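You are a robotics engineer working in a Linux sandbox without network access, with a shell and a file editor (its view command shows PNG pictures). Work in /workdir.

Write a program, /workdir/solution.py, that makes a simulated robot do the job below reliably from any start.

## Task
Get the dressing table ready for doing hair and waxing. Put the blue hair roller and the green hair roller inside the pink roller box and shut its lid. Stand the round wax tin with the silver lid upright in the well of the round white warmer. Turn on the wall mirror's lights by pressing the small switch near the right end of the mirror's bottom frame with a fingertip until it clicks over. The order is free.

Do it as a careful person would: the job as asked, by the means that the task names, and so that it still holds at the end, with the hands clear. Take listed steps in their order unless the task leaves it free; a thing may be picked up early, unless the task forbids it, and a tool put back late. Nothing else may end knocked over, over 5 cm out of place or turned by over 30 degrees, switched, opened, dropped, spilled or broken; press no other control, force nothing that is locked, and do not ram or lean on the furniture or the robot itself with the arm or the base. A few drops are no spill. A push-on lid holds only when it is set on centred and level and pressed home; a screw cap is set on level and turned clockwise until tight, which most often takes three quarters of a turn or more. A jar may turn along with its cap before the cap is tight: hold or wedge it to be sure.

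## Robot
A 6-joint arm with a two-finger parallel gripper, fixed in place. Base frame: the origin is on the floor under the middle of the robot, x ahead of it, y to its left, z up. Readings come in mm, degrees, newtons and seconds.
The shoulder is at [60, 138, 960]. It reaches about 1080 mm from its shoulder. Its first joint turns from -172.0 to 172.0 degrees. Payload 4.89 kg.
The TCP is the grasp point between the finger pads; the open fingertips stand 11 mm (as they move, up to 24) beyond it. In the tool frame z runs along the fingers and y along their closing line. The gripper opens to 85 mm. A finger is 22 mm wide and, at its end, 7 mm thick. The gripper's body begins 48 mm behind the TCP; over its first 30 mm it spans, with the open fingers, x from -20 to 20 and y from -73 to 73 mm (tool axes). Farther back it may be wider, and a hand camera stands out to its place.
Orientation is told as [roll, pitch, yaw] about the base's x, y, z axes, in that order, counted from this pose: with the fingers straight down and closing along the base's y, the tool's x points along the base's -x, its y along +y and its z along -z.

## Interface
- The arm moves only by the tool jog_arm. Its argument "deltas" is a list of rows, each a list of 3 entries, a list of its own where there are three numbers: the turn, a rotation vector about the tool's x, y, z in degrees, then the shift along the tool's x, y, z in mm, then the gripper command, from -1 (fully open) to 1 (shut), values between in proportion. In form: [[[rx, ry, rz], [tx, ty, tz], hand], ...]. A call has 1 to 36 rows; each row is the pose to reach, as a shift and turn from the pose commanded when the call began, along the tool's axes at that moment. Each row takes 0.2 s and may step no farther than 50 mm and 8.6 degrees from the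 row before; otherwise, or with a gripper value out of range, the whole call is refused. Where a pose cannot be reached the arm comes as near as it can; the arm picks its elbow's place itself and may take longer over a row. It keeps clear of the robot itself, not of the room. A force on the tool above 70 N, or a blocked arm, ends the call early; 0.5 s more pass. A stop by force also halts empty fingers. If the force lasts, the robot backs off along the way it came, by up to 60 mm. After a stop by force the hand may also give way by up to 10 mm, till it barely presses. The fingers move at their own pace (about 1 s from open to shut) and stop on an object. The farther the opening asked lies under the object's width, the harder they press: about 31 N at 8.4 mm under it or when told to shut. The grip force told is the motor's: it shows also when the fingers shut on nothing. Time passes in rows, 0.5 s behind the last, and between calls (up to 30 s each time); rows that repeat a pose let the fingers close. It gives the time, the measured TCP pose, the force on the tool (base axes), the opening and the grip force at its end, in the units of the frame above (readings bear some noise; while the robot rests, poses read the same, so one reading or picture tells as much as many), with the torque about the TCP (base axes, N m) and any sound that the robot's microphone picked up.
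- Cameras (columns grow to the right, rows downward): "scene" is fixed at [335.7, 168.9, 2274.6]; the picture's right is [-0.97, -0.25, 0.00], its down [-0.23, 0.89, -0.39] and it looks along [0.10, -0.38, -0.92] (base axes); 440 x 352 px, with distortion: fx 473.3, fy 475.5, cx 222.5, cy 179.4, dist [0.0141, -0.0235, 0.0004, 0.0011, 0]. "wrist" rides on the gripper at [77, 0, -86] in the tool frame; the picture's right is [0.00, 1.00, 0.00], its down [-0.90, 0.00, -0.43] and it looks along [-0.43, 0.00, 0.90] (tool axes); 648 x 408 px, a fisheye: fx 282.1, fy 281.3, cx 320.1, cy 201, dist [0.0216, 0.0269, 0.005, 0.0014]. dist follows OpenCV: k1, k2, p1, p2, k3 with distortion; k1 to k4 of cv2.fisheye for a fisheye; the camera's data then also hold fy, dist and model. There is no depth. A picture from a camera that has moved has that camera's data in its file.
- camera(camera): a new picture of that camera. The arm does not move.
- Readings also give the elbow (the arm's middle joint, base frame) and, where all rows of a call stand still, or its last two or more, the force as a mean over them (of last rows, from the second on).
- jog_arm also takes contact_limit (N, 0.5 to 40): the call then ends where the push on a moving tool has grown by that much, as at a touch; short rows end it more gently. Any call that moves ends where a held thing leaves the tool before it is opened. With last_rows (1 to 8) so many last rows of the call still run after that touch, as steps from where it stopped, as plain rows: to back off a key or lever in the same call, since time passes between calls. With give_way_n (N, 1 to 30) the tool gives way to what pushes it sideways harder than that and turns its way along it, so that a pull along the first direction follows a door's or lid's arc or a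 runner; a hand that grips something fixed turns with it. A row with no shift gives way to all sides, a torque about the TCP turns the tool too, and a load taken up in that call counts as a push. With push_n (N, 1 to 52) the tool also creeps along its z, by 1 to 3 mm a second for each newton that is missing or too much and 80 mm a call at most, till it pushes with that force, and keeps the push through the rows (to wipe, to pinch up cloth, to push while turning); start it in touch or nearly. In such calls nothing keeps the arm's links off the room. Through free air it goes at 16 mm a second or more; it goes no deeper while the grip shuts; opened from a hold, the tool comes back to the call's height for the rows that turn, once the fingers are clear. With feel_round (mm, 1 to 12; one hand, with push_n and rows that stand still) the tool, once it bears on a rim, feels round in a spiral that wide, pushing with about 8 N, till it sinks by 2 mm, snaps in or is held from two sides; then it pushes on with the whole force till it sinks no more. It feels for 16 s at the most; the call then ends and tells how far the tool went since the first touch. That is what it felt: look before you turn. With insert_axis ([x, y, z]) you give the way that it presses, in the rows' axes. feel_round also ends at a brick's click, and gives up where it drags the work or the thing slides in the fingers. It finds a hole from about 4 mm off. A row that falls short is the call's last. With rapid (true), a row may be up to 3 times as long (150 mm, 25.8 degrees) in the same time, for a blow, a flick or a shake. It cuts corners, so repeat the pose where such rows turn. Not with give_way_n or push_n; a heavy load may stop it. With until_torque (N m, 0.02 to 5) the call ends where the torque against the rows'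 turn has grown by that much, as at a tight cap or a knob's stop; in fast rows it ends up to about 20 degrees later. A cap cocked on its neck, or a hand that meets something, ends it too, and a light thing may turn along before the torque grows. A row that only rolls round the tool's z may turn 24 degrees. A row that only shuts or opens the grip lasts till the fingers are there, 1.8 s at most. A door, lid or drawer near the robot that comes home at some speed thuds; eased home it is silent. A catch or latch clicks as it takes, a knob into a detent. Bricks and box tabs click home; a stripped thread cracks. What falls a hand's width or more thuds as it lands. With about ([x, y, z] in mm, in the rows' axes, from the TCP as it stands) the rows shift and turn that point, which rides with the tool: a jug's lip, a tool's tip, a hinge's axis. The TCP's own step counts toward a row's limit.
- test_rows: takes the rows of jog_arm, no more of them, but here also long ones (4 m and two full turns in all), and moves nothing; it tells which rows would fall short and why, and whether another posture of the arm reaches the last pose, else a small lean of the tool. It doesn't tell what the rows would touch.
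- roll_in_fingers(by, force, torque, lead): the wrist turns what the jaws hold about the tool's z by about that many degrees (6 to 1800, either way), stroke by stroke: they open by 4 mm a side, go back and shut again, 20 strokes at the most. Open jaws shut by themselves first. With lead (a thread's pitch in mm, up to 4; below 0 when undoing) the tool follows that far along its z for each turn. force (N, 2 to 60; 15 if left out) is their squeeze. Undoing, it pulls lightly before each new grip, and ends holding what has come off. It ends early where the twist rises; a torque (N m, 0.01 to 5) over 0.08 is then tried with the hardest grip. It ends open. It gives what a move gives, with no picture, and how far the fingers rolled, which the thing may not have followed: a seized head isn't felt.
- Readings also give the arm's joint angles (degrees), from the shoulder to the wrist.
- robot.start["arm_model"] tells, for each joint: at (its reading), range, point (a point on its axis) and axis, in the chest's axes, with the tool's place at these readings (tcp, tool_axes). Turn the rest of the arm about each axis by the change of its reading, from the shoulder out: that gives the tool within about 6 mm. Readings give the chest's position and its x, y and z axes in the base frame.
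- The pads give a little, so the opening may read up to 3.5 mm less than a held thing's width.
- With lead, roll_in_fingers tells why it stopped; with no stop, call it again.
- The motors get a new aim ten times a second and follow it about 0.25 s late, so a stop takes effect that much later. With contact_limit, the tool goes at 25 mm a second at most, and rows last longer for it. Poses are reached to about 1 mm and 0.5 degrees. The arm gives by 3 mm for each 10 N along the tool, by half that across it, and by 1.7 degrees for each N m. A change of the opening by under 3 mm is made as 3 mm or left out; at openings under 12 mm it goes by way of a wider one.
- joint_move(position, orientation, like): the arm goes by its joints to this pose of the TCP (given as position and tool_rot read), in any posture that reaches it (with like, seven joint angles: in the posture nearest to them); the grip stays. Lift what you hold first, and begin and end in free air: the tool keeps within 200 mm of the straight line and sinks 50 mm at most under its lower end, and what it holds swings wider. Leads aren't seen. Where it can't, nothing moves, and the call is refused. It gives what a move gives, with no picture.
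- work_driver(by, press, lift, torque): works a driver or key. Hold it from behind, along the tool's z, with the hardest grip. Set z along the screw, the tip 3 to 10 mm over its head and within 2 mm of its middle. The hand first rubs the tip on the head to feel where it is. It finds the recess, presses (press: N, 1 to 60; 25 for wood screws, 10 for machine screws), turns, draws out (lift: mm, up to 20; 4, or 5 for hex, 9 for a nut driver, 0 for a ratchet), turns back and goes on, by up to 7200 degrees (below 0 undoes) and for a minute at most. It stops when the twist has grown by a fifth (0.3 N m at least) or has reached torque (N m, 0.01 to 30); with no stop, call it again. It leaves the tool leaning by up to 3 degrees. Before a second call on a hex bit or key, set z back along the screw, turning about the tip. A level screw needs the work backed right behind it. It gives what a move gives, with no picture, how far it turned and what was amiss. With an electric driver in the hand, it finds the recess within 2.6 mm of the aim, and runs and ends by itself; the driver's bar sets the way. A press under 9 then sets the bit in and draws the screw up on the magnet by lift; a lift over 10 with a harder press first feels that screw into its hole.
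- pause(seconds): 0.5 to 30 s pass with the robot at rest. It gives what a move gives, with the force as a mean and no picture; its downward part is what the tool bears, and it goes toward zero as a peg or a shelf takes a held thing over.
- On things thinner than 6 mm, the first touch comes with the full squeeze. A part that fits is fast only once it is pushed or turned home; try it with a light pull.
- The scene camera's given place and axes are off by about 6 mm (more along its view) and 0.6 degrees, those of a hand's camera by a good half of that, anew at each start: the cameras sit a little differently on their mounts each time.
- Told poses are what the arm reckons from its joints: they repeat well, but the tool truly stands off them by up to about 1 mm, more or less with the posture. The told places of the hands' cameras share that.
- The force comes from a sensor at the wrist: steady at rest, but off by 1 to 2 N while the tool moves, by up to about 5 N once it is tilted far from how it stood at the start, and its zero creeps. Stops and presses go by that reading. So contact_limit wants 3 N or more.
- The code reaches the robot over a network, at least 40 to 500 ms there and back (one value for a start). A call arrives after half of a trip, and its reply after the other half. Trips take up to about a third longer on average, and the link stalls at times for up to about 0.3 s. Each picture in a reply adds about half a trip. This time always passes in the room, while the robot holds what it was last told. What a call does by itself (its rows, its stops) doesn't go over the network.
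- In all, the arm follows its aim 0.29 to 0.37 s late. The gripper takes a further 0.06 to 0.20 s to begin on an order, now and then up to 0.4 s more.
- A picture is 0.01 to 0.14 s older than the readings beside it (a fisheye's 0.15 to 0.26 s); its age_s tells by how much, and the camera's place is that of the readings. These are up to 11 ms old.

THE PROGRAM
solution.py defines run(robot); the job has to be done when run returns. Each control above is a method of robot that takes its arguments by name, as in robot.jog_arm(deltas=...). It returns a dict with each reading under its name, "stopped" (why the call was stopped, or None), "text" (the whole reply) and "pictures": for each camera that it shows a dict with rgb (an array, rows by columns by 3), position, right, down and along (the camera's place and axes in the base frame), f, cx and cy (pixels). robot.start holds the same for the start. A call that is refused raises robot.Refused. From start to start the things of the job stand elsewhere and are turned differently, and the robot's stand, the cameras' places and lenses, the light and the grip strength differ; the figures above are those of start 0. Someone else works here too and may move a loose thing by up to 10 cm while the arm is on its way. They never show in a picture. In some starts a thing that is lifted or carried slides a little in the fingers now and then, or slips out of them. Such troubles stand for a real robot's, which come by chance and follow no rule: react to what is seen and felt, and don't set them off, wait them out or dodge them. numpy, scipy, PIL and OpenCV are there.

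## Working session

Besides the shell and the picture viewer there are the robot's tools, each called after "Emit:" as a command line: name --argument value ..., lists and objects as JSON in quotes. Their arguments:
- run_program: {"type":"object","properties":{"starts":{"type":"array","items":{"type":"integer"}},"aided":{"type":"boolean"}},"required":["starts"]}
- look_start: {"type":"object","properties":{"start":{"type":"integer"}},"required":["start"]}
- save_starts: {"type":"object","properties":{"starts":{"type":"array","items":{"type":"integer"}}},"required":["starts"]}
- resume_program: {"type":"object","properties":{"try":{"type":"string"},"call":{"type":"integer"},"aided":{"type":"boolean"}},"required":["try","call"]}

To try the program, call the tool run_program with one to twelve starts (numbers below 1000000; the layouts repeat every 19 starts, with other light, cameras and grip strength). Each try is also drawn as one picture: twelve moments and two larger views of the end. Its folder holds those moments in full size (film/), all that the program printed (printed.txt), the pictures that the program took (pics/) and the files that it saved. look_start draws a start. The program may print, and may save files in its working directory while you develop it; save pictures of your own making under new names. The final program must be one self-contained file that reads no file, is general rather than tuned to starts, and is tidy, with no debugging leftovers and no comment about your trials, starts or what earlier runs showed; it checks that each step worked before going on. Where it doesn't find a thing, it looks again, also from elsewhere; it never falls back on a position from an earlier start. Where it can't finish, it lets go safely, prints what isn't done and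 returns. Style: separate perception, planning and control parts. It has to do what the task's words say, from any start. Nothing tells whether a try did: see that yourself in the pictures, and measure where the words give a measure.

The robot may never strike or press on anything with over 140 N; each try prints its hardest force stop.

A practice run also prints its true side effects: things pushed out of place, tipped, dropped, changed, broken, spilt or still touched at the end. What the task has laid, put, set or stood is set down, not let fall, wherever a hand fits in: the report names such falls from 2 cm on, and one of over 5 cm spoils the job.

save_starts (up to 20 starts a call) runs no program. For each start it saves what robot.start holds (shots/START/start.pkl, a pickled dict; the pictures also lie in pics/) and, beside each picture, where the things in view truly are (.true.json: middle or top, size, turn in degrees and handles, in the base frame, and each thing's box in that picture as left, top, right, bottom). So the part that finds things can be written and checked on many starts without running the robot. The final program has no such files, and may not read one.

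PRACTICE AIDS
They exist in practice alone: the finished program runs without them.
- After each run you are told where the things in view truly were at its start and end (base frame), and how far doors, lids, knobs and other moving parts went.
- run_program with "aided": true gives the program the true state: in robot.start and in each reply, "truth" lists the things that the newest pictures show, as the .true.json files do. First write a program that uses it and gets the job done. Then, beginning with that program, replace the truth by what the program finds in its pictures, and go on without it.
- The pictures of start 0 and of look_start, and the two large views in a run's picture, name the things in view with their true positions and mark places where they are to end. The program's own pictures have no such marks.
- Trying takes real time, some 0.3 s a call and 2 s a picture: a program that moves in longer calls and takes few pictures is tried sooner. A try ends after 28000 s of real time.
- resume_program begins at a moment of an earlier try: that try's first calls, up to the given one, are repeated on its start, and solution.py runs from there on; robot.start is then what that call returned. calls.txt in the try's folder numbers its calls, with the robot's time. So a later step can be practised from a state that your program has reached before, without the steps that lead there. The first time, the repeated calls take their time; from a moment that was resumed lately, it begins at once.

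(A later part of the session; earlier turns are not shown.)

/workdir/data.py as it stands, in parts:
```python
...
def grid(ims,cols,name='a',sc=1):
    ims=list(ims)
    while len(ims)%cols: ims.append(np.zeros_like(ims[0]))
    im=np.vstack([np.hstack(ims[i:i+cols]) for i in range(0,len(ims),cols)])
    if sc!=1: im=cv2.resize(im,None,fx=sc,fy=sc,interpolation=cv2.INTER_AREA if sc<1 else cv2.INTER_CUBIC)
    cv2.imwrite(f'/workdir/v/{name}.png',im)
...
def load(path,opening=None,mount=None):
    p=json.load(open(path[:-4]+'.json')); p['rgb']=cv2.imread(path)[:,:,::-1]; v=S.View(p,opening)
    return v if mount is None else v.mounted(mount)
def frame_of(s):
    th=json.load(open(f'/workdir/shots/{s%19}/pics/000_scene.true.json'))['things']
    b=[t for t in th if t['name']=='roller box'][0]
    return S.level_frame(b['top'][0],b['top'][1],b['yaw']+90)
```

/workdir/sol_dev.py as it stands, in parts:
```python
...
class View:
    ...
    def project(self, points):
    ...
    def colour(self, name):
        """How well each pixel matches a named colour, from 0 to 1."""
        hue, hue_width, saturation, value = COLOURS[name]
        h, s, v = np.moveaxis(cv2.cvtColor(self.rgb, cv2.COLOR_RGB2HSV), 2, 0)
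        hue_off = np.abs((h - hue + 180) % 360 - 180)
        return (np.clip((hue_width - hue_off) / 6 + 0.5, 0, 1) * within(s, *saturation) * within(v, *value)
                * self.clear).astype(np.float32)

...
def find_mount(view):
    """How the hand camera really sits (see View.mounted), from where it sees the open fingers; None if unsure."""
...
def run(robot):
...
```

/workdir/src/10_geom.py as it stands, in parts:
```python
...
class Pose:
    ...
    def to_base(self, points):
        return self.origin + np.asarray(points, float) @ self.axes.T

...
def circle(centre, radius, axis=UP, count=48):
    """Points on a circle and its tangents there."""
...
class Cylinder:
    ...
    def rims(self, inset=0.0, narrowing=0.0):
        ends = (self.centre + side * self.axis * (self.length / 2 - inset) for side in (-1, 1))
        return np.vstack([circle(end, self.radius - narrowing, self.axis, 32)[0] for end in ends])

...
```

Emit:
run_program --starts '[1,2,3,4,5,6]' --aided true

```text
start 1: the program ran to its end; ended at 198 s after 87 calls; force stops 0; side effects: none; picture: runs/010_start1/film.png
truly, at the start (base frame, mm): hair roller middle [453.0, 495.0, 811.0], turned -142.0 degrees; roller box top [587.0, 490.0, 827.0], turned -90.0 degrees; hair roller middle [454.0, 414.0, 811.0], turned -103.0 degrees; roller box lid middle [695.0, 490.0, 903.0], turned to 100.0 degrees (shut 0.0, open 100.0); honey wax tin middle [380.0, 360.0, 816.0], turned -90.0 degrees; wax warmer well top [600.0, 280.0, 815.0], turned -90.0 degrees; mirror light switch middle [762.0, -137.0, 1110.0], turned to -0.0 degrees (shut 0.0, open 40.0)
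truly, at the end (base frame, mm): hair roller middle [562.0, 541.0, 860.0], turned -145.0 degrees; hair roller middle [562.0, 466.0, 860.0], turned -123.0 degrees; roller box lid middle [585.0, 490.0, 882.0], turned to -0.0 degrees (shut 0.0, open 100.0); honey wax tin middle [600.0, 279.0, 851.0], turned -90.0 degrees; mirror light switch middle [762.0, -143.0, 1110.0], turned to 39.9 degrees (shut 0.0, open 40.0); honey wax tin lid middle [600.0, 279.0, 883.0], turned -90.0 degrees; roller box switch middle [482.0, 433.0, 805.0], turned to 0.0 degrees (shut 0.0, open 40.0); wax warmer dial middle [518.0, 279.0, 820.0], turned to 0.0 degrees (shut 0.0, open 180.0); hair roller middle [610.0, 490.0, 860.0], turned -90.0 degrees; hot roller box middle [570.0, 490.0, 812.0], turned -90.0 degrees; hair roller middle [610.0, 550.0, 860.0], turned -90.0 degrees; press-on nail stand middle [360.0, 230.0, 789.0], turned -10.0 degrees; wax warmer middle [600.0, 279.0, 822.0], turned -90.0 degrees; curling clamp middle [466.0, 105.0, 822.0], turned to -0.0 degrees (shut 0.0, open 18.0); hot roller box cord middle [707.0, 507.0, 835.0]; curling iron middle [472.0, 105.0, 797.0], turned -90.0 degrees
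truly, parts that move: roller box lid turns from 0 (shut) to 100 (open) degrees: 100 at the start, -0 to 100 on the way, -0 at the end; mirror light switch turns from 0 (shut) to 40 (open) degrees: -0 at the start, -0 to 39.9 on the way, 39.9 at the end; wax warmer dial turns from 0 (shut) to 180 (open) degrees: 0 at the start, 0 to 0 on the way, 0 at the end; curling clamp turns from 0 (shut) to 18 (open) degrees: -0 at the start, -0 to -0 on the way, -0 at the end; roller box switch turns from 0 (shut) to 40 (open) degrees: 0 at the start, 0 to 0 on the way, 0 at the end; wide dresser drawer slides from 0 (shut) to 336 (open) mm: 0 at the start, 0 to 0 on the way, 0 at the end; curling iron key slides from 0 (shut) to 3 (open) mm: -0 at the start, -0 to -0 on the way, -0 at the end; nail lamp key slides from 0 (shut) to 3 (open) mm: -0 at the start, -0 to -0 on the way, -0 at the end
blue roller: it is not seen inside the box
All done.

start 2: the program ran to its end; ended at 385 s after 158 calls; force stops 0; side effects: none; picture: runs/010_start2/film.png
truly, at the start (base frame, mm): hair roller middle [600.0, 98.0, 811.0], turned -1.0 degrees; roller box top [797.0, -103.0, 827.0], turned -135.0 degrees; hair roller middle [636.0, 6.0, 811.0], turned 166.0 degrees; roller box lid middle [873.0, -180.0, 903.0], turned to 100.0 degrees (shut 0.0, open 100.0); honey wax tin middle [559.0, -49.0, 816.0], turned -135.0 degrees; wax warmer well top [658.0, -262.0, 815.0], turned -135.0 degrees
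truly, at the end (base frame, mm): hair roller middle [763.0, -103.0, 860.0], turned -22.0 degrees; hair roller middle [822.0, -45.0, 860.0], turned 95.0 degrees; roller box lid middle [795.0, -102.0, 882.0], turned to -0.0 degrees (shut 0.0, open 100.0); honey wax tin middle [656.0, -260.0, 851.0], turned -135.0 degrees; honey wax tin lid middle [656.0, -260.0, 883.0], turned -135.0 degrees; roller box switch middle [682.0, -69.0, 805.0], turned to 0.0 degrees (shut 0.0, open 40.0); wax warmer dial middle [599.0, -203.0, 820.0], turned to 0.0 degrees (shut 0.0, open 180.0); hair roller middle [813.0, -120.0, 860.0], turned -135.0 degrees; hair roller middle [856.0, -78.0, 860.0], turned -135.0 degrees; hot roller box middle [785.0, -92.0, 812.0], turned -135.0 degrees; press-on nail stand middle [453.0, -127.0, 789.0], turned -55.0 degrees; wax warmer middle [657.0, -261.0, 822.0], turned -135.0 degrees; curling clamp middle [439.0, -291.0, 822.0], turned to -0.0 degrees (shut 0.0, open 18.0); hot roller box cord middle [894.0, -177.0, 835.0]; curling iron middle [444.0, -295.0, 797.0], turned -135.0 degrees; hot roller box plug middle [933.0, -240.0, 897.0], turned -135.0 degrees
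truly, parts that move: roller box lid turns from 0 (shut) to 100 (open) degrees: 100 at the start, -0 to 100 on the way, -0 at the end; wax warmer dial turns from 0 (shut) to 180 (open) degrees: 0 at the start, 0 to 0 on the way, 0 at the end; curling clamp turns from 0 (shut) to 18 (open) degrees: -0 at the start, -0 to -0 on the way, -0 at the end; roller box switch turns from 0 (shut) to 40 (open) degrees: 0 at the start, 0 to 0 on the way, 0 at the end; wide dresser drawer slides from 0 (shut) to 336 (open) mm: 0 at the start, 0 to 0 on the way, 0 at the end; curling iron key slides from 0 (shut) to 3 (open) mm: -0 at the start, -0 to -0 on the way, -0 at the end; mirror light switch turns from 0 (shut) to 40 (open) degrees: -0 at the start, -0 to 39.9 on the way, 39.9 at the end; nail lamp key slides from 0 (shut) to 3 (open) mm: -0 at the start, -0 to -0 on the way, -0 at the end
blue roller: it is not seen inside the box
blue roller: it is not seen inside the box
green roller: it is not seen inside the box
green roller: it is not seen inside the box
green roller: it is not seen inside the box
green roller: it is not seen inside the box
green roller: it is not seen inside the box
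Not done: green roller.

start 3: the program ran to its end; ended at 169 s after 71 calls; force stops 0; side effects: none; picture: runs/010_start3/film.png
truly, at the start (base frame, mm): hair roller middle [447.0, 528.0, 811.0], turned 177.0 degrees; roller box top [587.0, 540.0, 827.0], turned -90.0 degrees; hair roller middle [483.0, 383.0, 811.0], turned -58.0 degrees; roller box lid middle [695.0, 540.0, 903.0], turned to 100.0 degrees (shut 0.0, open 100.0); honey wax tin middle [380.0, 410.0, 816.0], turned -90.0 degrees; wax warmer well top [600.0, 330.0, 815.0], turned -90.0 degrees; mirror light switch middle [762.0, -87.0, 1110.0], turned to -0.0 degrees (shut 0.0, open 40.0)
truly, at the end (base frame, mm): roller box top [587.0, 540.0, 827.0], turned -90.0 degrees; hair roller middle [559.0, 496.0, 860.0], turned -3.0 degrees; roller box lid middle [585.0, 540.0, 882.0], turned to -0.0 degrees (shut 0.0, open 100.0); honey wax tin middle [600.0, 330.0, 851.0], turned -90.0 degrees; mirror light switch middle [762.0, -93.0, 1110.0], turned to 39.9 degrees (shut 0.0, open 40.0); honey wax tin lid middle [600.0, 330.0, 883.0], turned -90.0 degrees; roller box switch middle [482.0, 483.0, 805.0], turned to 0.0 degrees (shut 0.0, open 40.0); wax warmer dial middle [518.0, 330.0, 820.0], turned to 0.0 degrees (shut 0.0, open 180.0); hair roller middle [610.0, 540.0, 860.0], turned -90.0 degrees; hot roller box middle [570.0, 540.0, 812.0], turned -90.0 degrees; press-on nail stand middle [360.0, 280.0, 789.0], turned -10.0 degrees; wax warmer middle [600.0, 330.0, 822.0], turned -90.0 degrees; curling clamp middle [466.0, 155.0, 822.0], turned to -0.0 degrees (shut 0.0, open 18.0); hot roller box cord middle [707.0, 557.0, 835.0]; curling iron middle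 [472.0, 155.0, 797.0], turned -90.0 degrees; hot roller box plug middle [779.0, 540.0, 897.0], turned -90.0 degrees
truly, parts that move: roller box lid turns from 0 (shut) to 100 (open) degrees: 100 at the start, -0 to 100 on the way, -0 at the end; mirror light switch turns from 0 (shut) to 40 (open) degrees: -0 at the start, -0 to 39.9 on the way, 39.9 at the end; roller box switch turns from 0 (shut) to 40 (open) degrees: 0 at the start, 0 to 0 on the way, 0 at the end; wax warmer dial turns from 0 (shut) to 180 (open) degrees: 0 at the start, 0 to 0 on the way, 0 at the end; curling clamp turns from 0 (shut) to 18 (open) degrees: -0 at the start, -0 to -0 on the way, -0 at the end; wide dresser drawer slides from 0 (shut) to 336 (open) mm: 0 at the start, 0 to 0 on the way, 0 at the end; curling iron key slides from 0 (shut) to 3 (open) mm: -0 at the start, -0 to -0 on the way, -0 at the end; nail lamp key slides from 0 (shut) to 3 (open) mm: -0 at the start, -0 to -0 on the way, -0 at the end
All done.

start 4: the program ran to its end; ended at 382 s after 147 calls; force stops 0; side effects: none; picture: runs/010_start4/film.png
truly, at the start (base frame, mm): hair roller middle [745.0, -35.0, 811.0], turned -140.0 degrees; roller box top [797.0, -174.0, 827.0], turned -135.0 degrees; hair roller middle [515.0, -49.0, 811.0], turned 70.0 degrees; roller box lid middle [874.0, -251.0, 903.0], turned to 100.0 degrees (shut 0.0, open 100.0); honey wax tin middle [559.0, -120.0, 816.0], turned -135.0 degrees; wax warmer well top [658.0, -332.0, 815.0], turned -135.0 degrees; mirror light switch middle [477.0, -741.0, 1110.0], turned to -0.0 degrees (shut 0.0, open 40.0)
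truly, at the end (base frame, mm): hair roller middle [774.0, -159.0, 860.0], turned -139.0 degrees; roller box lid middle [795.0, -173.0, 882.0], turned to -0.0 degrees (shut 0.0, open 100.0); honey wax tin middle [655.0, -332.0, 851.0], turned -142.0 degrees; mirror light switch middle [473.0, -746.0, 1110.0], turned to 39.9 degrees (shut 0.0, open 40.0); honey wax tin lid middle [655.0, -332.0, 883.0], turned -142.0 degrees; roller box switch middle [682.0, -140.0, 805.0], turned to 0.0 degrees (shut 0.0, open 40.0); wax warmer dial middle [598.0, -274.0, 820.0], turned to 0.0 degrees (shut 0.0, open 180.0); hair roller middle [813.0, -191.0, 860.0], turned -135.0 degrees; hot roller box middle [785.0, -162.0, 812.0], turned -135.0 degrees; press-on nail stand middle [453.0, -198.0, 789.0], turned -55.0 degrees; wax warmer middle [657.0, -333.0, 822.0], turned -135.0 degrees; curling clamp middle [439.0, -362.0, 822.0], turned to -0.0 degrees (shut 0.0, open 18.0); hot roller box cord middle [894.0, -247.0, 835.0]; curling iron middle [444.0, -366.0, 797.0], turned -135.0 degrees; hot roller box plug middle [933.0, -311.0, 897.0], turned -135.0 degrees; curling iron key middle [527.0, -449.0, 815.0], slid to -0.0 (shut 0.0, open 3.0)
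truly, parts that move: roller box lid turns from 0 (shut) to 100 (open) degrees: 100 at the start, -0 to 100 on the way, -0 at the end; mirror light switch turns from 0 (shut) to 40 (open) degrees: -0 at the start, -0 to 39.9 on the way, 39.9 at the end; wax warmer dial turns from 0 (shut) to 180 (open) degrees: 0 at the start, 0 to 0 on the way, 0 at the end; curling clamp turns from 0 (shut) to 18 (open) degrees: -0 at the start, -0 to -0 on the way, -0 at the end; roller box switch turns from 0 (shut) to 40 (open) degrees: 0 at the start, 0 to 0 on the way, 0 at the end; wide dresser drawer slides from 0 (shut) to 336 (open) mm: 0 at the start, 0 to 0 on the way, 0 at the end; curling iron key slides from 0 (shut) to 3 (open) mm: -0 at the start, -0 to -0 on the way, -0 at the end; nail lamp key slides from 0 (shut) to 3 (open) mm: -0 at the start, -0 to -0 on the way, -0 at the end
blue roller: it is not seen inside the box
green roller: it is not seen inside the box
green roller: it did not come to rest in the box
green roller: it is not seen inside the box
green roller: there is no clear way for the hand
green roller: it is not seen inside the box
wax tin: stopped in row 10: the held thing left the tool; the commanded pose is now the measured one
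Not done: green roller.

start 5: the program ran to its end; ended at 168 s after 81 calls; force stops 0; side effects: none; picture: runs/010_start5/film.png
truly, at the start (base frame, mm): hair roller middle [367.0, 522.0, 811.0], turned -167.0 degrees; roller box top [587.0, 440.0, 827.0], turned -90.0 degrees; hair roller middle [329.0, 387.0, 811.0], turned -179.0 degrees; roller box lid middle [695.0, 440.0, 903.0], turned to 100.0 degrees (shut 0.0, open 100.0); honey wax tin middle [380.0, 310.0, 816.0], turned -90.0 degrees; wax warmer well top [600.0, 230.0, 815.0], turned -90.0 degrees; mirror light switch middle [762.0, -187.0, 1110.0], turned to -0.0 degrees (shut 0.0, open 40.0)
truly, at the end (base frame, mm): roller box top [587.0, 440.0, 827.0], turned -90.0 degrees; hair roller middle [567.0, 411.0, 860.0], turned -149.0 degrees; roller box lid middle [585.0, 440.0, 882.0], turned to -0.0 degrees (shut 0.0, open 100.0); honey wax tin middle [600.0, 231.0, 851.0], turned -96.0 degrees; mirror light switch middle [762.0, -193.0, 1110.0], turned to 39.9 degrees (shut 0.0, open 40.0); honey wax tin lid middle [600.0, 231.0, 883.0], turned -96.0 degrees; roller box switch middle [482.0, 383.0, 805.0], turned to 0.0 degrees (shut 0.0, open 40.0); wax warmer dial middle [518.0, 230.0, 820.0], turned to 0.0 degrees (shut 0.0, open 180.0); hair roller middle [610.0, 440.0, 860.0], turned -90.0 degrees; hot roller box middle [570.0, 440.0, 812.0], turned -90.0 degrees; press-on nail stand middle [360.0, 180.0, 789.0], turned -10.0 degrees; wax warmer middle [600.0, 230.0, 822.0], turned -90.0 degrees; curling clamp middle [466.0, 55.0, 822.0], turned to -0.0 degrees (shut 0.0, open 18.0); hot roller box cord middle [707.0, 457.0, 835.0]; curling iron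 middle [472.0, 55.0, 797.0], turned -90.0 degrees; hot roller box plug middle [779.0, 440.0, 897.0], turned -90.0 degrees
truly, parts that move: roller box lid turns from 0 (shut) to 100 (open) degrees: 100 at the start, -0 to 100 on the way, -0 at the end; mirror light switch turns from 0 (shut) to 40 (open) degrees: -0 at the start, -0 to 39.9 on the way, 39.9 at the end; roller box switch turns from 0 (shut) to 40 (open) degrees: 0 at the start, 0 to 0 on the way, 0 at the end; wax warmer dial turns from 0 (shut) to 180 (open) degrees: 0 at the start, 0 to 0 on the way, 0 at the end; curling clamp turns from 0 (shut) to 18 (open) degrees: -0 at the start, -0 to -0 on the way, -0 at the end; wide dresser drawer slides from 0 (shut) to 336 (open) mm: 0 at the start, 0 to 0 on the way, 0 at the end; lower right linen door turns from 0 (shut) to 100 (open) degrees: 0 at the start, 0 to 0 on the way, 0 at the end; curling iron key slides from 0 (shut) to 3 (open) mm: -0 at the start, -0 to -0 on the way, -0 at the end
wax tin: stopped in row 6: the held thing left the tool; the commanded pose is now the measured one
All done.

start 6: the program ran to its end; ended at 231 s after 95 calls; force stops 0; side effects: none; picture: runs/010_start6/film.png
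truly, at the start (base frame, mm): hair roller middle [711.0, -13.0, 811.0], turned 92.0 degrees; roller box top [797.0, -174.0, 827.0], turned -135.0 degrees; hair roller middle [529.0, -34.0, 811.0], turned -76.0 degrees; roller box lid middle [874.0, -251.0, 903.0], turned to 100.0 degrees (shut 0.0, open 100.0); honey wax tin middle [559.0, -120.0, 816.0], turned -135.0 degrees; wax warmer well top [658.0, -332.0, 815.0], turned -135.0 degrees; mirror light switch middle [477.0, -741.0, 1110.0], turned to -0.0 degrees (shut 0.0, open 40.0)
truly, at the end (base frame, mm): roller box top [797.0, -174.0, 827.0], turned -135.0 degrees; hair roller middle [751.0, -181.0, 860.0], turned -78.0 degrees; roller box lid middle [795.0, -173.0, 882.0], turned to -0.0 degrees (shut 0.0, open 100.0); honey wax tin middle [658.0, -333.0, 851.0], turned -135.0 degrees; mirror light switch middle [473.0, -746.0, 1110.0], turned to 39.9 degrees (shut 0.0, open 40.0); honey wax tin lid middle [658.0, -333.0, 883.0], turned -135.0 degrees; roller box switch middle [682.0, -140.0, 805.0], turned to 0.0 degrees (shut 0.0, open 40.0); wax warmer dial middle [599.0, -274.0, 820.0], turned to 0.0 degrees (shut 0.0, open 180.0); hair roller middle [813.0, -191.0, 860.0], turned -135.0 degrees; press-on nail stand middle [453.0, -198.0, 789.0], turned -55.0 degrees; hot roller box middle [785.0, -162.0, 812.0], turned -135.0 degrees; hair roller middle [856.0, -148.0, 860.0], turned -135.0 degrees; wax warmer middle [657.0, -332.0, 822.0], turned -135.0 degrees; curling clamp middle [439.0, -362.0, 822.0], turned to -0.0 degrees (shut 0.0, open 18.0); hot roller box cord middle [894.0, -247.0, 835.0]; curling iron middle [444.0, -366.0, 797.0], turned -135.0 degrees
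truly, parts that move: roller box lid turns from 0 (shut) to 100 (open) degrees: 100 at the start, -0 to 100 on the way, -0 at the end; mirror light switch turns from 0 (shut) to 40 (open) degrees: -0 at the start, -0 to 39.9 on the way, 39.9 at the end; roller box switch turns from 0 (shut) to 40 (open) degrees: 0 at the start, 0 to 0 on the way, 0 at the end; wax warmer dial turns from 0 (shut) to 180 (open) degrees: 0 at the start, 0 to 0 on the way, 0 at the end; curling clamp turns from 0 (shut) to 18 (open) degrees: -0 at the start, -0 to -0 on the way, -0 at the end; wide dresser drawer slides from 0 (shut) to 336 (open) mm: 0 at the start, 0 to 0 on the way, 0 at the end; curling iron key slides from 0 (shut) to 3 (open) mm: -0 at the start, -0 to -0 on the way, -0 at the end; nail lamp key slides from 0 (shut) to 3 (open) mm: -0 at the start, -0 to -0 on the way, -0 at the end
blue roller: it is not seen inside the box
All done.
```

```bash
cd /workdir; grep -v "find [bgpt][a-z]* -> None" runs/010_start2/log.txt | sed -n 1,62p | cut -c1-150
```

```text
[  0.0 c0]    TRUE roller [-281, 3, 811] t0; roller [-191, -37, 811] t0; ax tin [-206, -130, 816] t0
[  3.5 c2]    TRUE in lid [-206, -130, 848] t0; roller [23, -1, 860] t0; roller [24, 59, 860] t0; er box [-16, -1, 812] t0; warmer [14, -211, 822] t0
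[  3.5 c2] fit_box -> [6.8, -0.8, 0.0] y-44.44 
[  3.5 c2] fit_warmer -> [14.2, -211.4, 865.0] 
[  3.5 c2] find tin -> [-205.1, -131.6, 817.0] tilt 0 (0.7s)
[  3.5 c2] find blue -> [-281.8, 3.2, 811.0] tilt 0 
[  3.5 c2] find green -> [-189.7, -37.2, 811.0] tilt 0 (0.4s)
[ 10.5 c4] fit_box -> [1.2, -0.2, 0.0] y-44.73 
[ 10.5 c4] find pink -> [24.9, -1.2, 860.0] tilt 0 (1.2s)
[ 10.5 c4] find purple -> [24.4, 59.3, 860.0] tilt 0 (0.7s)
[ 10.5 c4] plan_grasp blue -> [-281.8, 3.2, 839.5] y-44 p0 56.00 (0.4s)
[ 17.1 c6] find green -> [-188.5, -38.0, 811.0] tilt 0 (0.4s)
[ 17.1 c6] find blue -> [-280.5, 2.5, 811.0] tilt 0 (0.4s)
[ 17.1 c6] plan_grasp blue -> [-280.5, 2.5, 839.5] y-44 p0 56.00 (0.4s)
[ 26.4 c9]    jog [-280.4, 2.8, 839.8] w 31.2 33.3 F [0.2, -0.8, 2.6]  
[ 26.4 c9] plan_stowing blue -> [-23.0, 60.0, 888.8] y-45 p0 (1.4s)
[ 31.9 c10]    jog [-23.5, 60.7, 918.9] w 31.2 33.3 F [-0.4, -0.3, -0.1]  
[ 31.9 c11]    TRUE roller [-25, 60, 890] t1
[ 31.9 c11] find_held_roller blue -> [-24.1, 60.1, 891.1] tilt 1 
[ 31.9 c11] plan_stowing blue -> [-22.3, 60.2, 887.9] y-45 p1 (1.1s)
[ 35.0 c12]    jog [-22.1, 60.4, 918.7] w 31.2 32.6 F [-0.2, -0.4, 0.1]  
[ 38.1 c13]    jog [-22.4, 59.9, 889.1] w 31.2 32.7 F [0.2, -0.4, 0.8] touch 
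[ 38.1 c13] land -> 1.18 
[ 44.3 c17]    TRUE roller [-24, 61, 860] t0
[ 44.3 c17] fit_box -> [0.6, -0.4, 0.0] y-44.89 
[ 44.3 c17] find blue -> [-32.2, 53.0, 899.3] tilt 37 (0.5s)
[ 44.3 c17] find pink -> [24.7, -1.3, 860.0] tilt 0 (0.7s)
[ 44.3 c17] find purple -> [23.6, 59.4, 860.0] tilt 0 (0.7s)
[ 48.6 c19] fit_box -> [1.0, -0.1, 0.0] y-44.68 
[ 48.6 c19] find pink -> [24.8, -1.0, 860.0] tilt 0 (0.8s)
[ 48.6 c19] find purple -> [23.5, 59.2, 860.0] tilt 0 (0.6s)
[ 48.6 c19] plan_grasp blue -> [-32.2, 53.0, 911.8] y-13 p0 56.00 
[ 54.3 c21] find pink -> [24.9, -1.6, 860.0] tilt 0 (0.9s)
[ 54.3 c21] find purple -> [25.3, 58.8, 860.0] tilt 0 (0.4s)
[ 54.3 c21] find blue -> [-22.4, 60.0, 860.0] tilt 0 (0.4s)
[ 54.3 c21] plan_grasp blue -> [-22.4, 60.0, 888.5] y-24 p0 56.00 (0.4s)
[ 59.6 c23] find purple -> [25.7, 58.7, 860.0] tilt 0 (0.7s)
[ 59.6 c23] find blue -> [-22.6, 59.8, 860.0] tilt 0 (0.9s)
[ 59.6 c23] plan_grasp blue -> [-22.6, 59.8, 888.5] y-24 p0 56.00 (0.5s)
[ 69.5 c26]    jog [-22.4, 60.2, 889.3] w 30.8 33.5 F [0.2, -0.5, 0.0]  
[ 69.5 c26] plan_stowing blue -> [-23.0, 54.0, 889.3] y-45 p0 (1.1s)
[ 73.1 c27]    jog [-22.7, 54.4, 920.4] w 30.8 33.2 F [0.2, -0.5, -0.3]  
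[ 73.1 c28]    TRUE roller [-26, 54, 892] t1
[ 73.1 c28] find_held_roller blue -> [-23.5, 53.7, 892.2] tilt 3 
[ 73.1 c28] plan_stowing blue -> [-24.2, 60.3, 888.4] y-45 p-3 (1.2s)
[ 76.3 c29]    jog [-24.5, 60.2, 919.9] w 30.8 33.2 F [-0.1, -0.9, 0.3]  
[ 79.5 c30]    jog [-24.3, 60.2, 889.4] w 30.8 33.3 F [0.8, -0.1, 0.7] touch 
[ 79.5 c30] land -> 1.00 
[ 85.7 c34] fit_box -> [1.0, -0.4, 0.0] y-44.87 
[ 85.7 c34] find pink -> [25.1, -1.3, 860.0] tilt 0 (1.1s)
[ 85.7 c34] find purple -> [24.0, 59.3, 860.0] tilt 0 (0.4s)
[ 91.3 c36] find tin -> [-205.5, -131.5, 816.1] tilt 0 (0.8s)
[ 91.3 c36] find green -> [-189.8, -37.1, 811.0] tilt 0 (0.3s)
[ 96.5 c38] find tin -> [-207.1, -132.2, 813.7] tilt 0 (0.8s)
[ 96.5 c38] find green -> [-190.7, -36.8, 811.0] tilt 0 (0.4s)
[ 96.5 c38] find blue -> [-17.9, 73.0, 845.0] tilt 90 (0.5s)
[102.9 c40] fit_box -> [0.8, -0.4, 0.0] y-44.72 
[102.9 c40] find blue -> [-33.8, 49.8, 895.3] tilt 9 (0.3s)
[102.9 c40] find pink -> [24.5, -1.3, 860.0] tilt 0 (1.0s)
[102.9 c40] find purple -> [23.7, 59.2, 860.0] tilt 0 (0.6s)
[102.9 c40] plan_grasp blue -> [-35.9, 47.7, 923.6] y-44 p0 56.00 (0.4s)
[108.4 c42] find pink -> [27.3, -5.2, 862.6] tilt 15 (0.9s)
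```

```bash
cd /workdir && cat >> data.py <<'E'
def runpics(run):
    """(call number -> path) for the wrist pictures of a run, the frame, and the mount."""
    import re
    ps=sorted(glob.glob(f'/workdir/runs/{run}/pics/*_wrist.png')); s=int(run.split('start')[1])
    calls=[int(l.split()[0]) for l in open(f'/workdir/runs/{run}/calls.txt') if 'camera' in l]
    m=S.find_mount(load(ps[0],85))
    return dict(zip([0]+calls,ps)),frame_of(s),m
def crop(v,centre,col=None,shapes=(),sc=3,size=300):
    p=v.project(centre); h=size/2; A=np.float32([[sc,0,h-sc*p[0]],[0,sc,h-sc*p[1]]])
    im=cv2.warpAffine(np.clip(np.sqrt(v.rgb[:,:,::-1])*200,0,255).astype(np.uint8),A,(size,size),flags=cv2.INTER_CUBIC)
    for m,c in ((~v.clear,(255,128,0)),)+(((v.colour(col)>0.5,(0,255,255)),) if col else ()):
        cs,_=cv2.findContours(cv2.warpAffine(m.astype(np.uint8),A,(size,size),flags=cv2.INTER_NEAREST),cv2.RETR_LIST,cv2.CHAIN_APPROX_NONE); cv2.drawContours(im,cs,-1,c,1)
    for r in shapes:
        for q in v.project(r.rims()): cv2.circle(im,tuple(int(x) for x in (A@[*q,1]).round()),1,(0,0,255),-1)
    return im
E
cat > t8.py <<'E'
from data import *
ims=[]
P,F,m=runpics('010_start2')
for c in (17,19,23,34,38): ims.append(crop(load(P[c],85,m),F.to_base([-24,60,860]),'blue'))
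ks=[k for k in P if k>60][:5]
for c in ks: ims.append(crop(load(P[c],85,m),F.to_base([-24,0,860]),'green',sc=2))
grid(ims,5)
E
python t8.py
```

```text
(no output)
```

View /workdir/v/a.png

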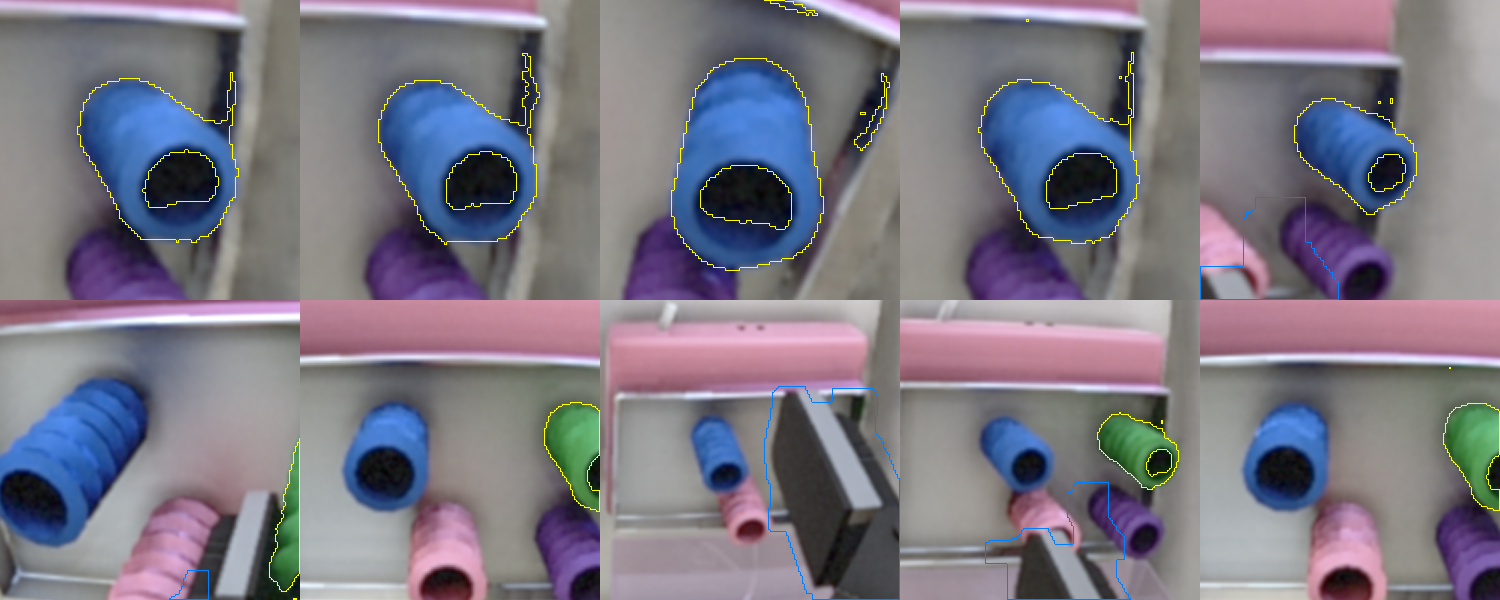

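```bash
cd /workdir && f(){ grep -v -E "find (pink|purple)|-> None|fit_box|plan_grasp" $1 | cut -c1-140; }; f runs/010_start4/log.txt | grep -n -E "green|TRUE|land" | sed -n 8,40p; echo; f runs/010_start4/log.txt | sed -n '/lid_cover/,$p' | sed -n 3,34p; echo; f runs/010_start5/log.txt | sed -n '/lid_cover/,$p' | sed -n 5,16p
```

```text
29:[ 89.9 c32]    TRUE roller [-26, 59, 891] t0
34:[ 97.0 c34] land -> 0.62 
35:[103.1 c38]    TRUE roller [-27, -6, 860] t0
38:[114.5 c42] find green -> [-287.6, -111.9, 811.0] tilt 0 
40:[124.2 c45] plan_stowing green -> [-25.1, 60.3, 888.4] y-45 p-0 (1.1s)
42:[130.3 c47]    TRUE roller [-22, 60, 891] t2
43:[130.3 c47] find_held_roller green -> [-22.8, 60.2, 891.0] tilt 2 
44:[130.3 c47] plan_stowing green -> [-25.9, 60.2, 888.4] y-45 p2 (1.1s)
47:[137.5 c49] land -> 0.64 
48:[144.0 c53]    TRUE roller [-24, 59, 860] t0
52:[154.6 c57] find green -> [-38.8, 35.4, 901.0] tilt 10 (0.6s)
55:[166.4 c61] find green -> [-30.8, 58.3, 874.5] tilt 0 (0.4s)
57:[173.8 c63] find green -> [-30.6, 54.6, 877.1] tilt 2 (0.4s)
59:[183.0 c66] plan_stowing green -> [-24.6, 48.5, 889.2] y0 p1 (1.1s)
61:[186.2 c68]    TRUE roller [-19, 53, 874] t1
62:[186.2 c68] find_held_roller green -> [-23.6, 48.6, 860.1] tilt 16 
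63:[186.2 c68] plan_stowing green -> [-9.1, 54.2, 918.0] y-45 p17 (1.1s)
68:[197.9 c73]    TRUE roller [-14, 54, 902] t18
69:[197.9 c73] find_held_roller green -> [-21.0, 53.9, 872.8] tilt 7 
70:[197.9 c73] plan_stowing green -> [-10.6, 39.5, 934.3] y-90 p24 (1.2s)
75:[210.8 c78]    TRUE roller [-17, 47, 920] t24
76:[210.8 c78] find_held_roller green -> [-23.4, 52.8, 888.1] tilt 1 
77:[210.8 c78] plan_stowing green -> [-11.4, 41.0, 937.0] y-90 p24 (1.1s)
82:[226.0 c83]    TRUE roller [-24, 59, 891] t1
83:[226.0 c83] find_held_roller green -> [-19.8, 63.9, 853.1] tilt 24 
85:[230.6 c84] land -> -0.25 
87:[237.7 c88] find green -> [-38.8, 46.4, 903.5] tilt 9 (0.4s)
90:[249.2 c92] find green -> [-24.5, 59.0, 860.0] tilt 0 (0.6s)
92:[257.2 c94] find green -> [-22.2, 70.4, 845.0] tilt 90 (0.5s)
100:[290.8 c104] land -> -1.20 
109:[319.6 c119]    TRUE ax tin [-132, -142, 816] t0; in lid [-132, -142, 848] t0
115:[335.7 c126]    TRUE ax tin [11, -211, 916] t0; in lid [11, -211, 948] t0
121:[343.4 c128] land -> 0.26 

[298.3 c109] find tin -> [-207.5, -131.3, 816.0] tilt 0 (0.8s)
[302.4 c111] find tin -> [-206.6, -130.9, 816.5] tilt 0 (0.7s)
[310.5 c114]    jog [-206.3, -130.9, 838.7] w 76.0 22.7 F [0.1, 0.4, 0.9]  
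[310.5 c114] plan_seating -> [11.8, -210.7, 874.7] y-45 p-0 
[313.4 c115]    jog [-70.1, -180.5, 939.5] w 65.2 0.0 F [-0.3, 0.0, 0.4] stopped in row 10: the held thing left the tool; the commanded pose
[319.6 c119]    TRUE ax tin [-132, -142, 816] t0; in lid [-132, -142, 848] t0
[319.6 c119] find tin -> [-135.4, -142.5, 821.1] tilt 0 (0.8s)
[323.6 c121] find tin -> [-132.4, -143.0, 816.6] tilt 0 (0.8s)
[332.0 c124]    jog [-132.4, -143.1, 839.2] w 75.2 21.0 F [0.0, 0.3, 0.9]  
[332.0 c124] plan_seating -> [11.5, -210.8, 875.1] y-44 p0 
[335.7 c125]    jog [11.5, -210.4, 939.4] w 75.2 20.8 F [-0.4, 0.3, -1.9]  
[335.7 c126]    TRUE ax tin [11, -211, 916] t0; in lid [11, -211, 948] t0
[335.7 c126] find_held_tin -> [11.5, -210.3, 917.5] tilt 0 (0.3s)
[335.7 c126] fit_warmer -> [12.6, -210.9, 865.0] 
[335.7 c126] plan_seating -> [12.6, -211.1, 874.4] y-44 p0 
[338.5 c127]    jog [12.8, -210.9, 939.2] w 75.2 21.7 F [-0.4, 0.1, -2.0]  
[343.4 c128]    jog [11.8, -211.1, 874.7] w 75.2 21.0 F [-0.6, 0.2, -1.6] touch 
[343.4 c128] land -> 0.26 
[349.5 c132]    TRUE ax tin [11, -212, 851] t0; in lid [11, -212, 883] t0; warmer [13, -211, 822] t0
[349.5 c132] find tin -> [9.8, -212.8, 854.0] tilt 0 
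[356.6 c136] find_mirror -> [190.1, -722.7, 1079.2] y-44.42 
[356.6 c136] find_switch -> [189.1, -628.8, 1107.9] 
[360.8 c138] find_switch -> [189.1, -627.2, 1108.7] 
[360.8 c138] glare -> 0.92 
[363.6 c139]    jog [140.6, -595.7, 1114.0] w 0.0 17.3 F [2.8, 1.6, 2.3]  
[366.2 c140]    jog [157.8, -595.3, 1114.5] w 0.0 16.7 F [2.8, 1.9, 1.8] touch 
[366.2 c140] land -> 5.09 
[368.1 c141]    jog [152.7, -595.6, 1114.3] w 0.0 17.4 F [3.5, 1.0, 1.9]  
[370.4 c142]    jog [153.2, -613.8, 1113.9] w 0.0 17.2 F [3.9, 1.8, 2.0]  
[371.8 c143]    jog [153.5, -616.0, 1114.6] w 0.0 17.3 F [3.1, 0.9, 1.7]   click
[374.5 c144]    jog [102.5, -595.8, 1114.2] w 0.0 17.5 F [3.7, 1.0, 2.1]  
[376.4 c146] glare -> 1.47 

[112.7 c48]    jog [-207.9, -129.4, 840.1] w 76.0 40.8 F [0.4, -1.1, 1.8]  
[112.7 c48] plan_seating -> [11.6, -209.4, 874.5] y3 p0 
[114.4 c49]    jog [-179.8, -140.0, 940.1] w 65.3 0.0 F [-0.4, 0.0, 0.4] stopped in row 6: the held thing left the tool; the commanded pose 
[119.1 c53]    TRUE ax tin [-208, -137, 816] t0; in lid [-208, -137, 848] t0
[119.1 c53] find tin -> [-208.3, -137.1, 816.7] tilt 0 (0.8s)
[122.2 c55] find tin -> [-208.6, -136.9, 818.7] tilt 0 (0.6s)
[128.4 c58]    jog [-208.5, -137.1, 840.9] w 74.9 38.3 F [0.4, 0.2, 1.3]  
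[128.4 c58] plan_seating -> [12.1, -209.6, 874.7] y3 p-0 
[132.4 c59]    jog [12.2, -209.0, 938.6] w 74.9 37.5 F [-0.3, -0.1, -1.7]  
[132.4 c60]    TRUE ax tin [13, -209, 914] t1; in lid [13, -208, 946] t1
[132.4 c60] find_held_tin -> [12.8, -208.8, 916.6] tilt 0 
[132.4 c60] fit_warmer -> [12.9, -209.8, 865.0] 
```

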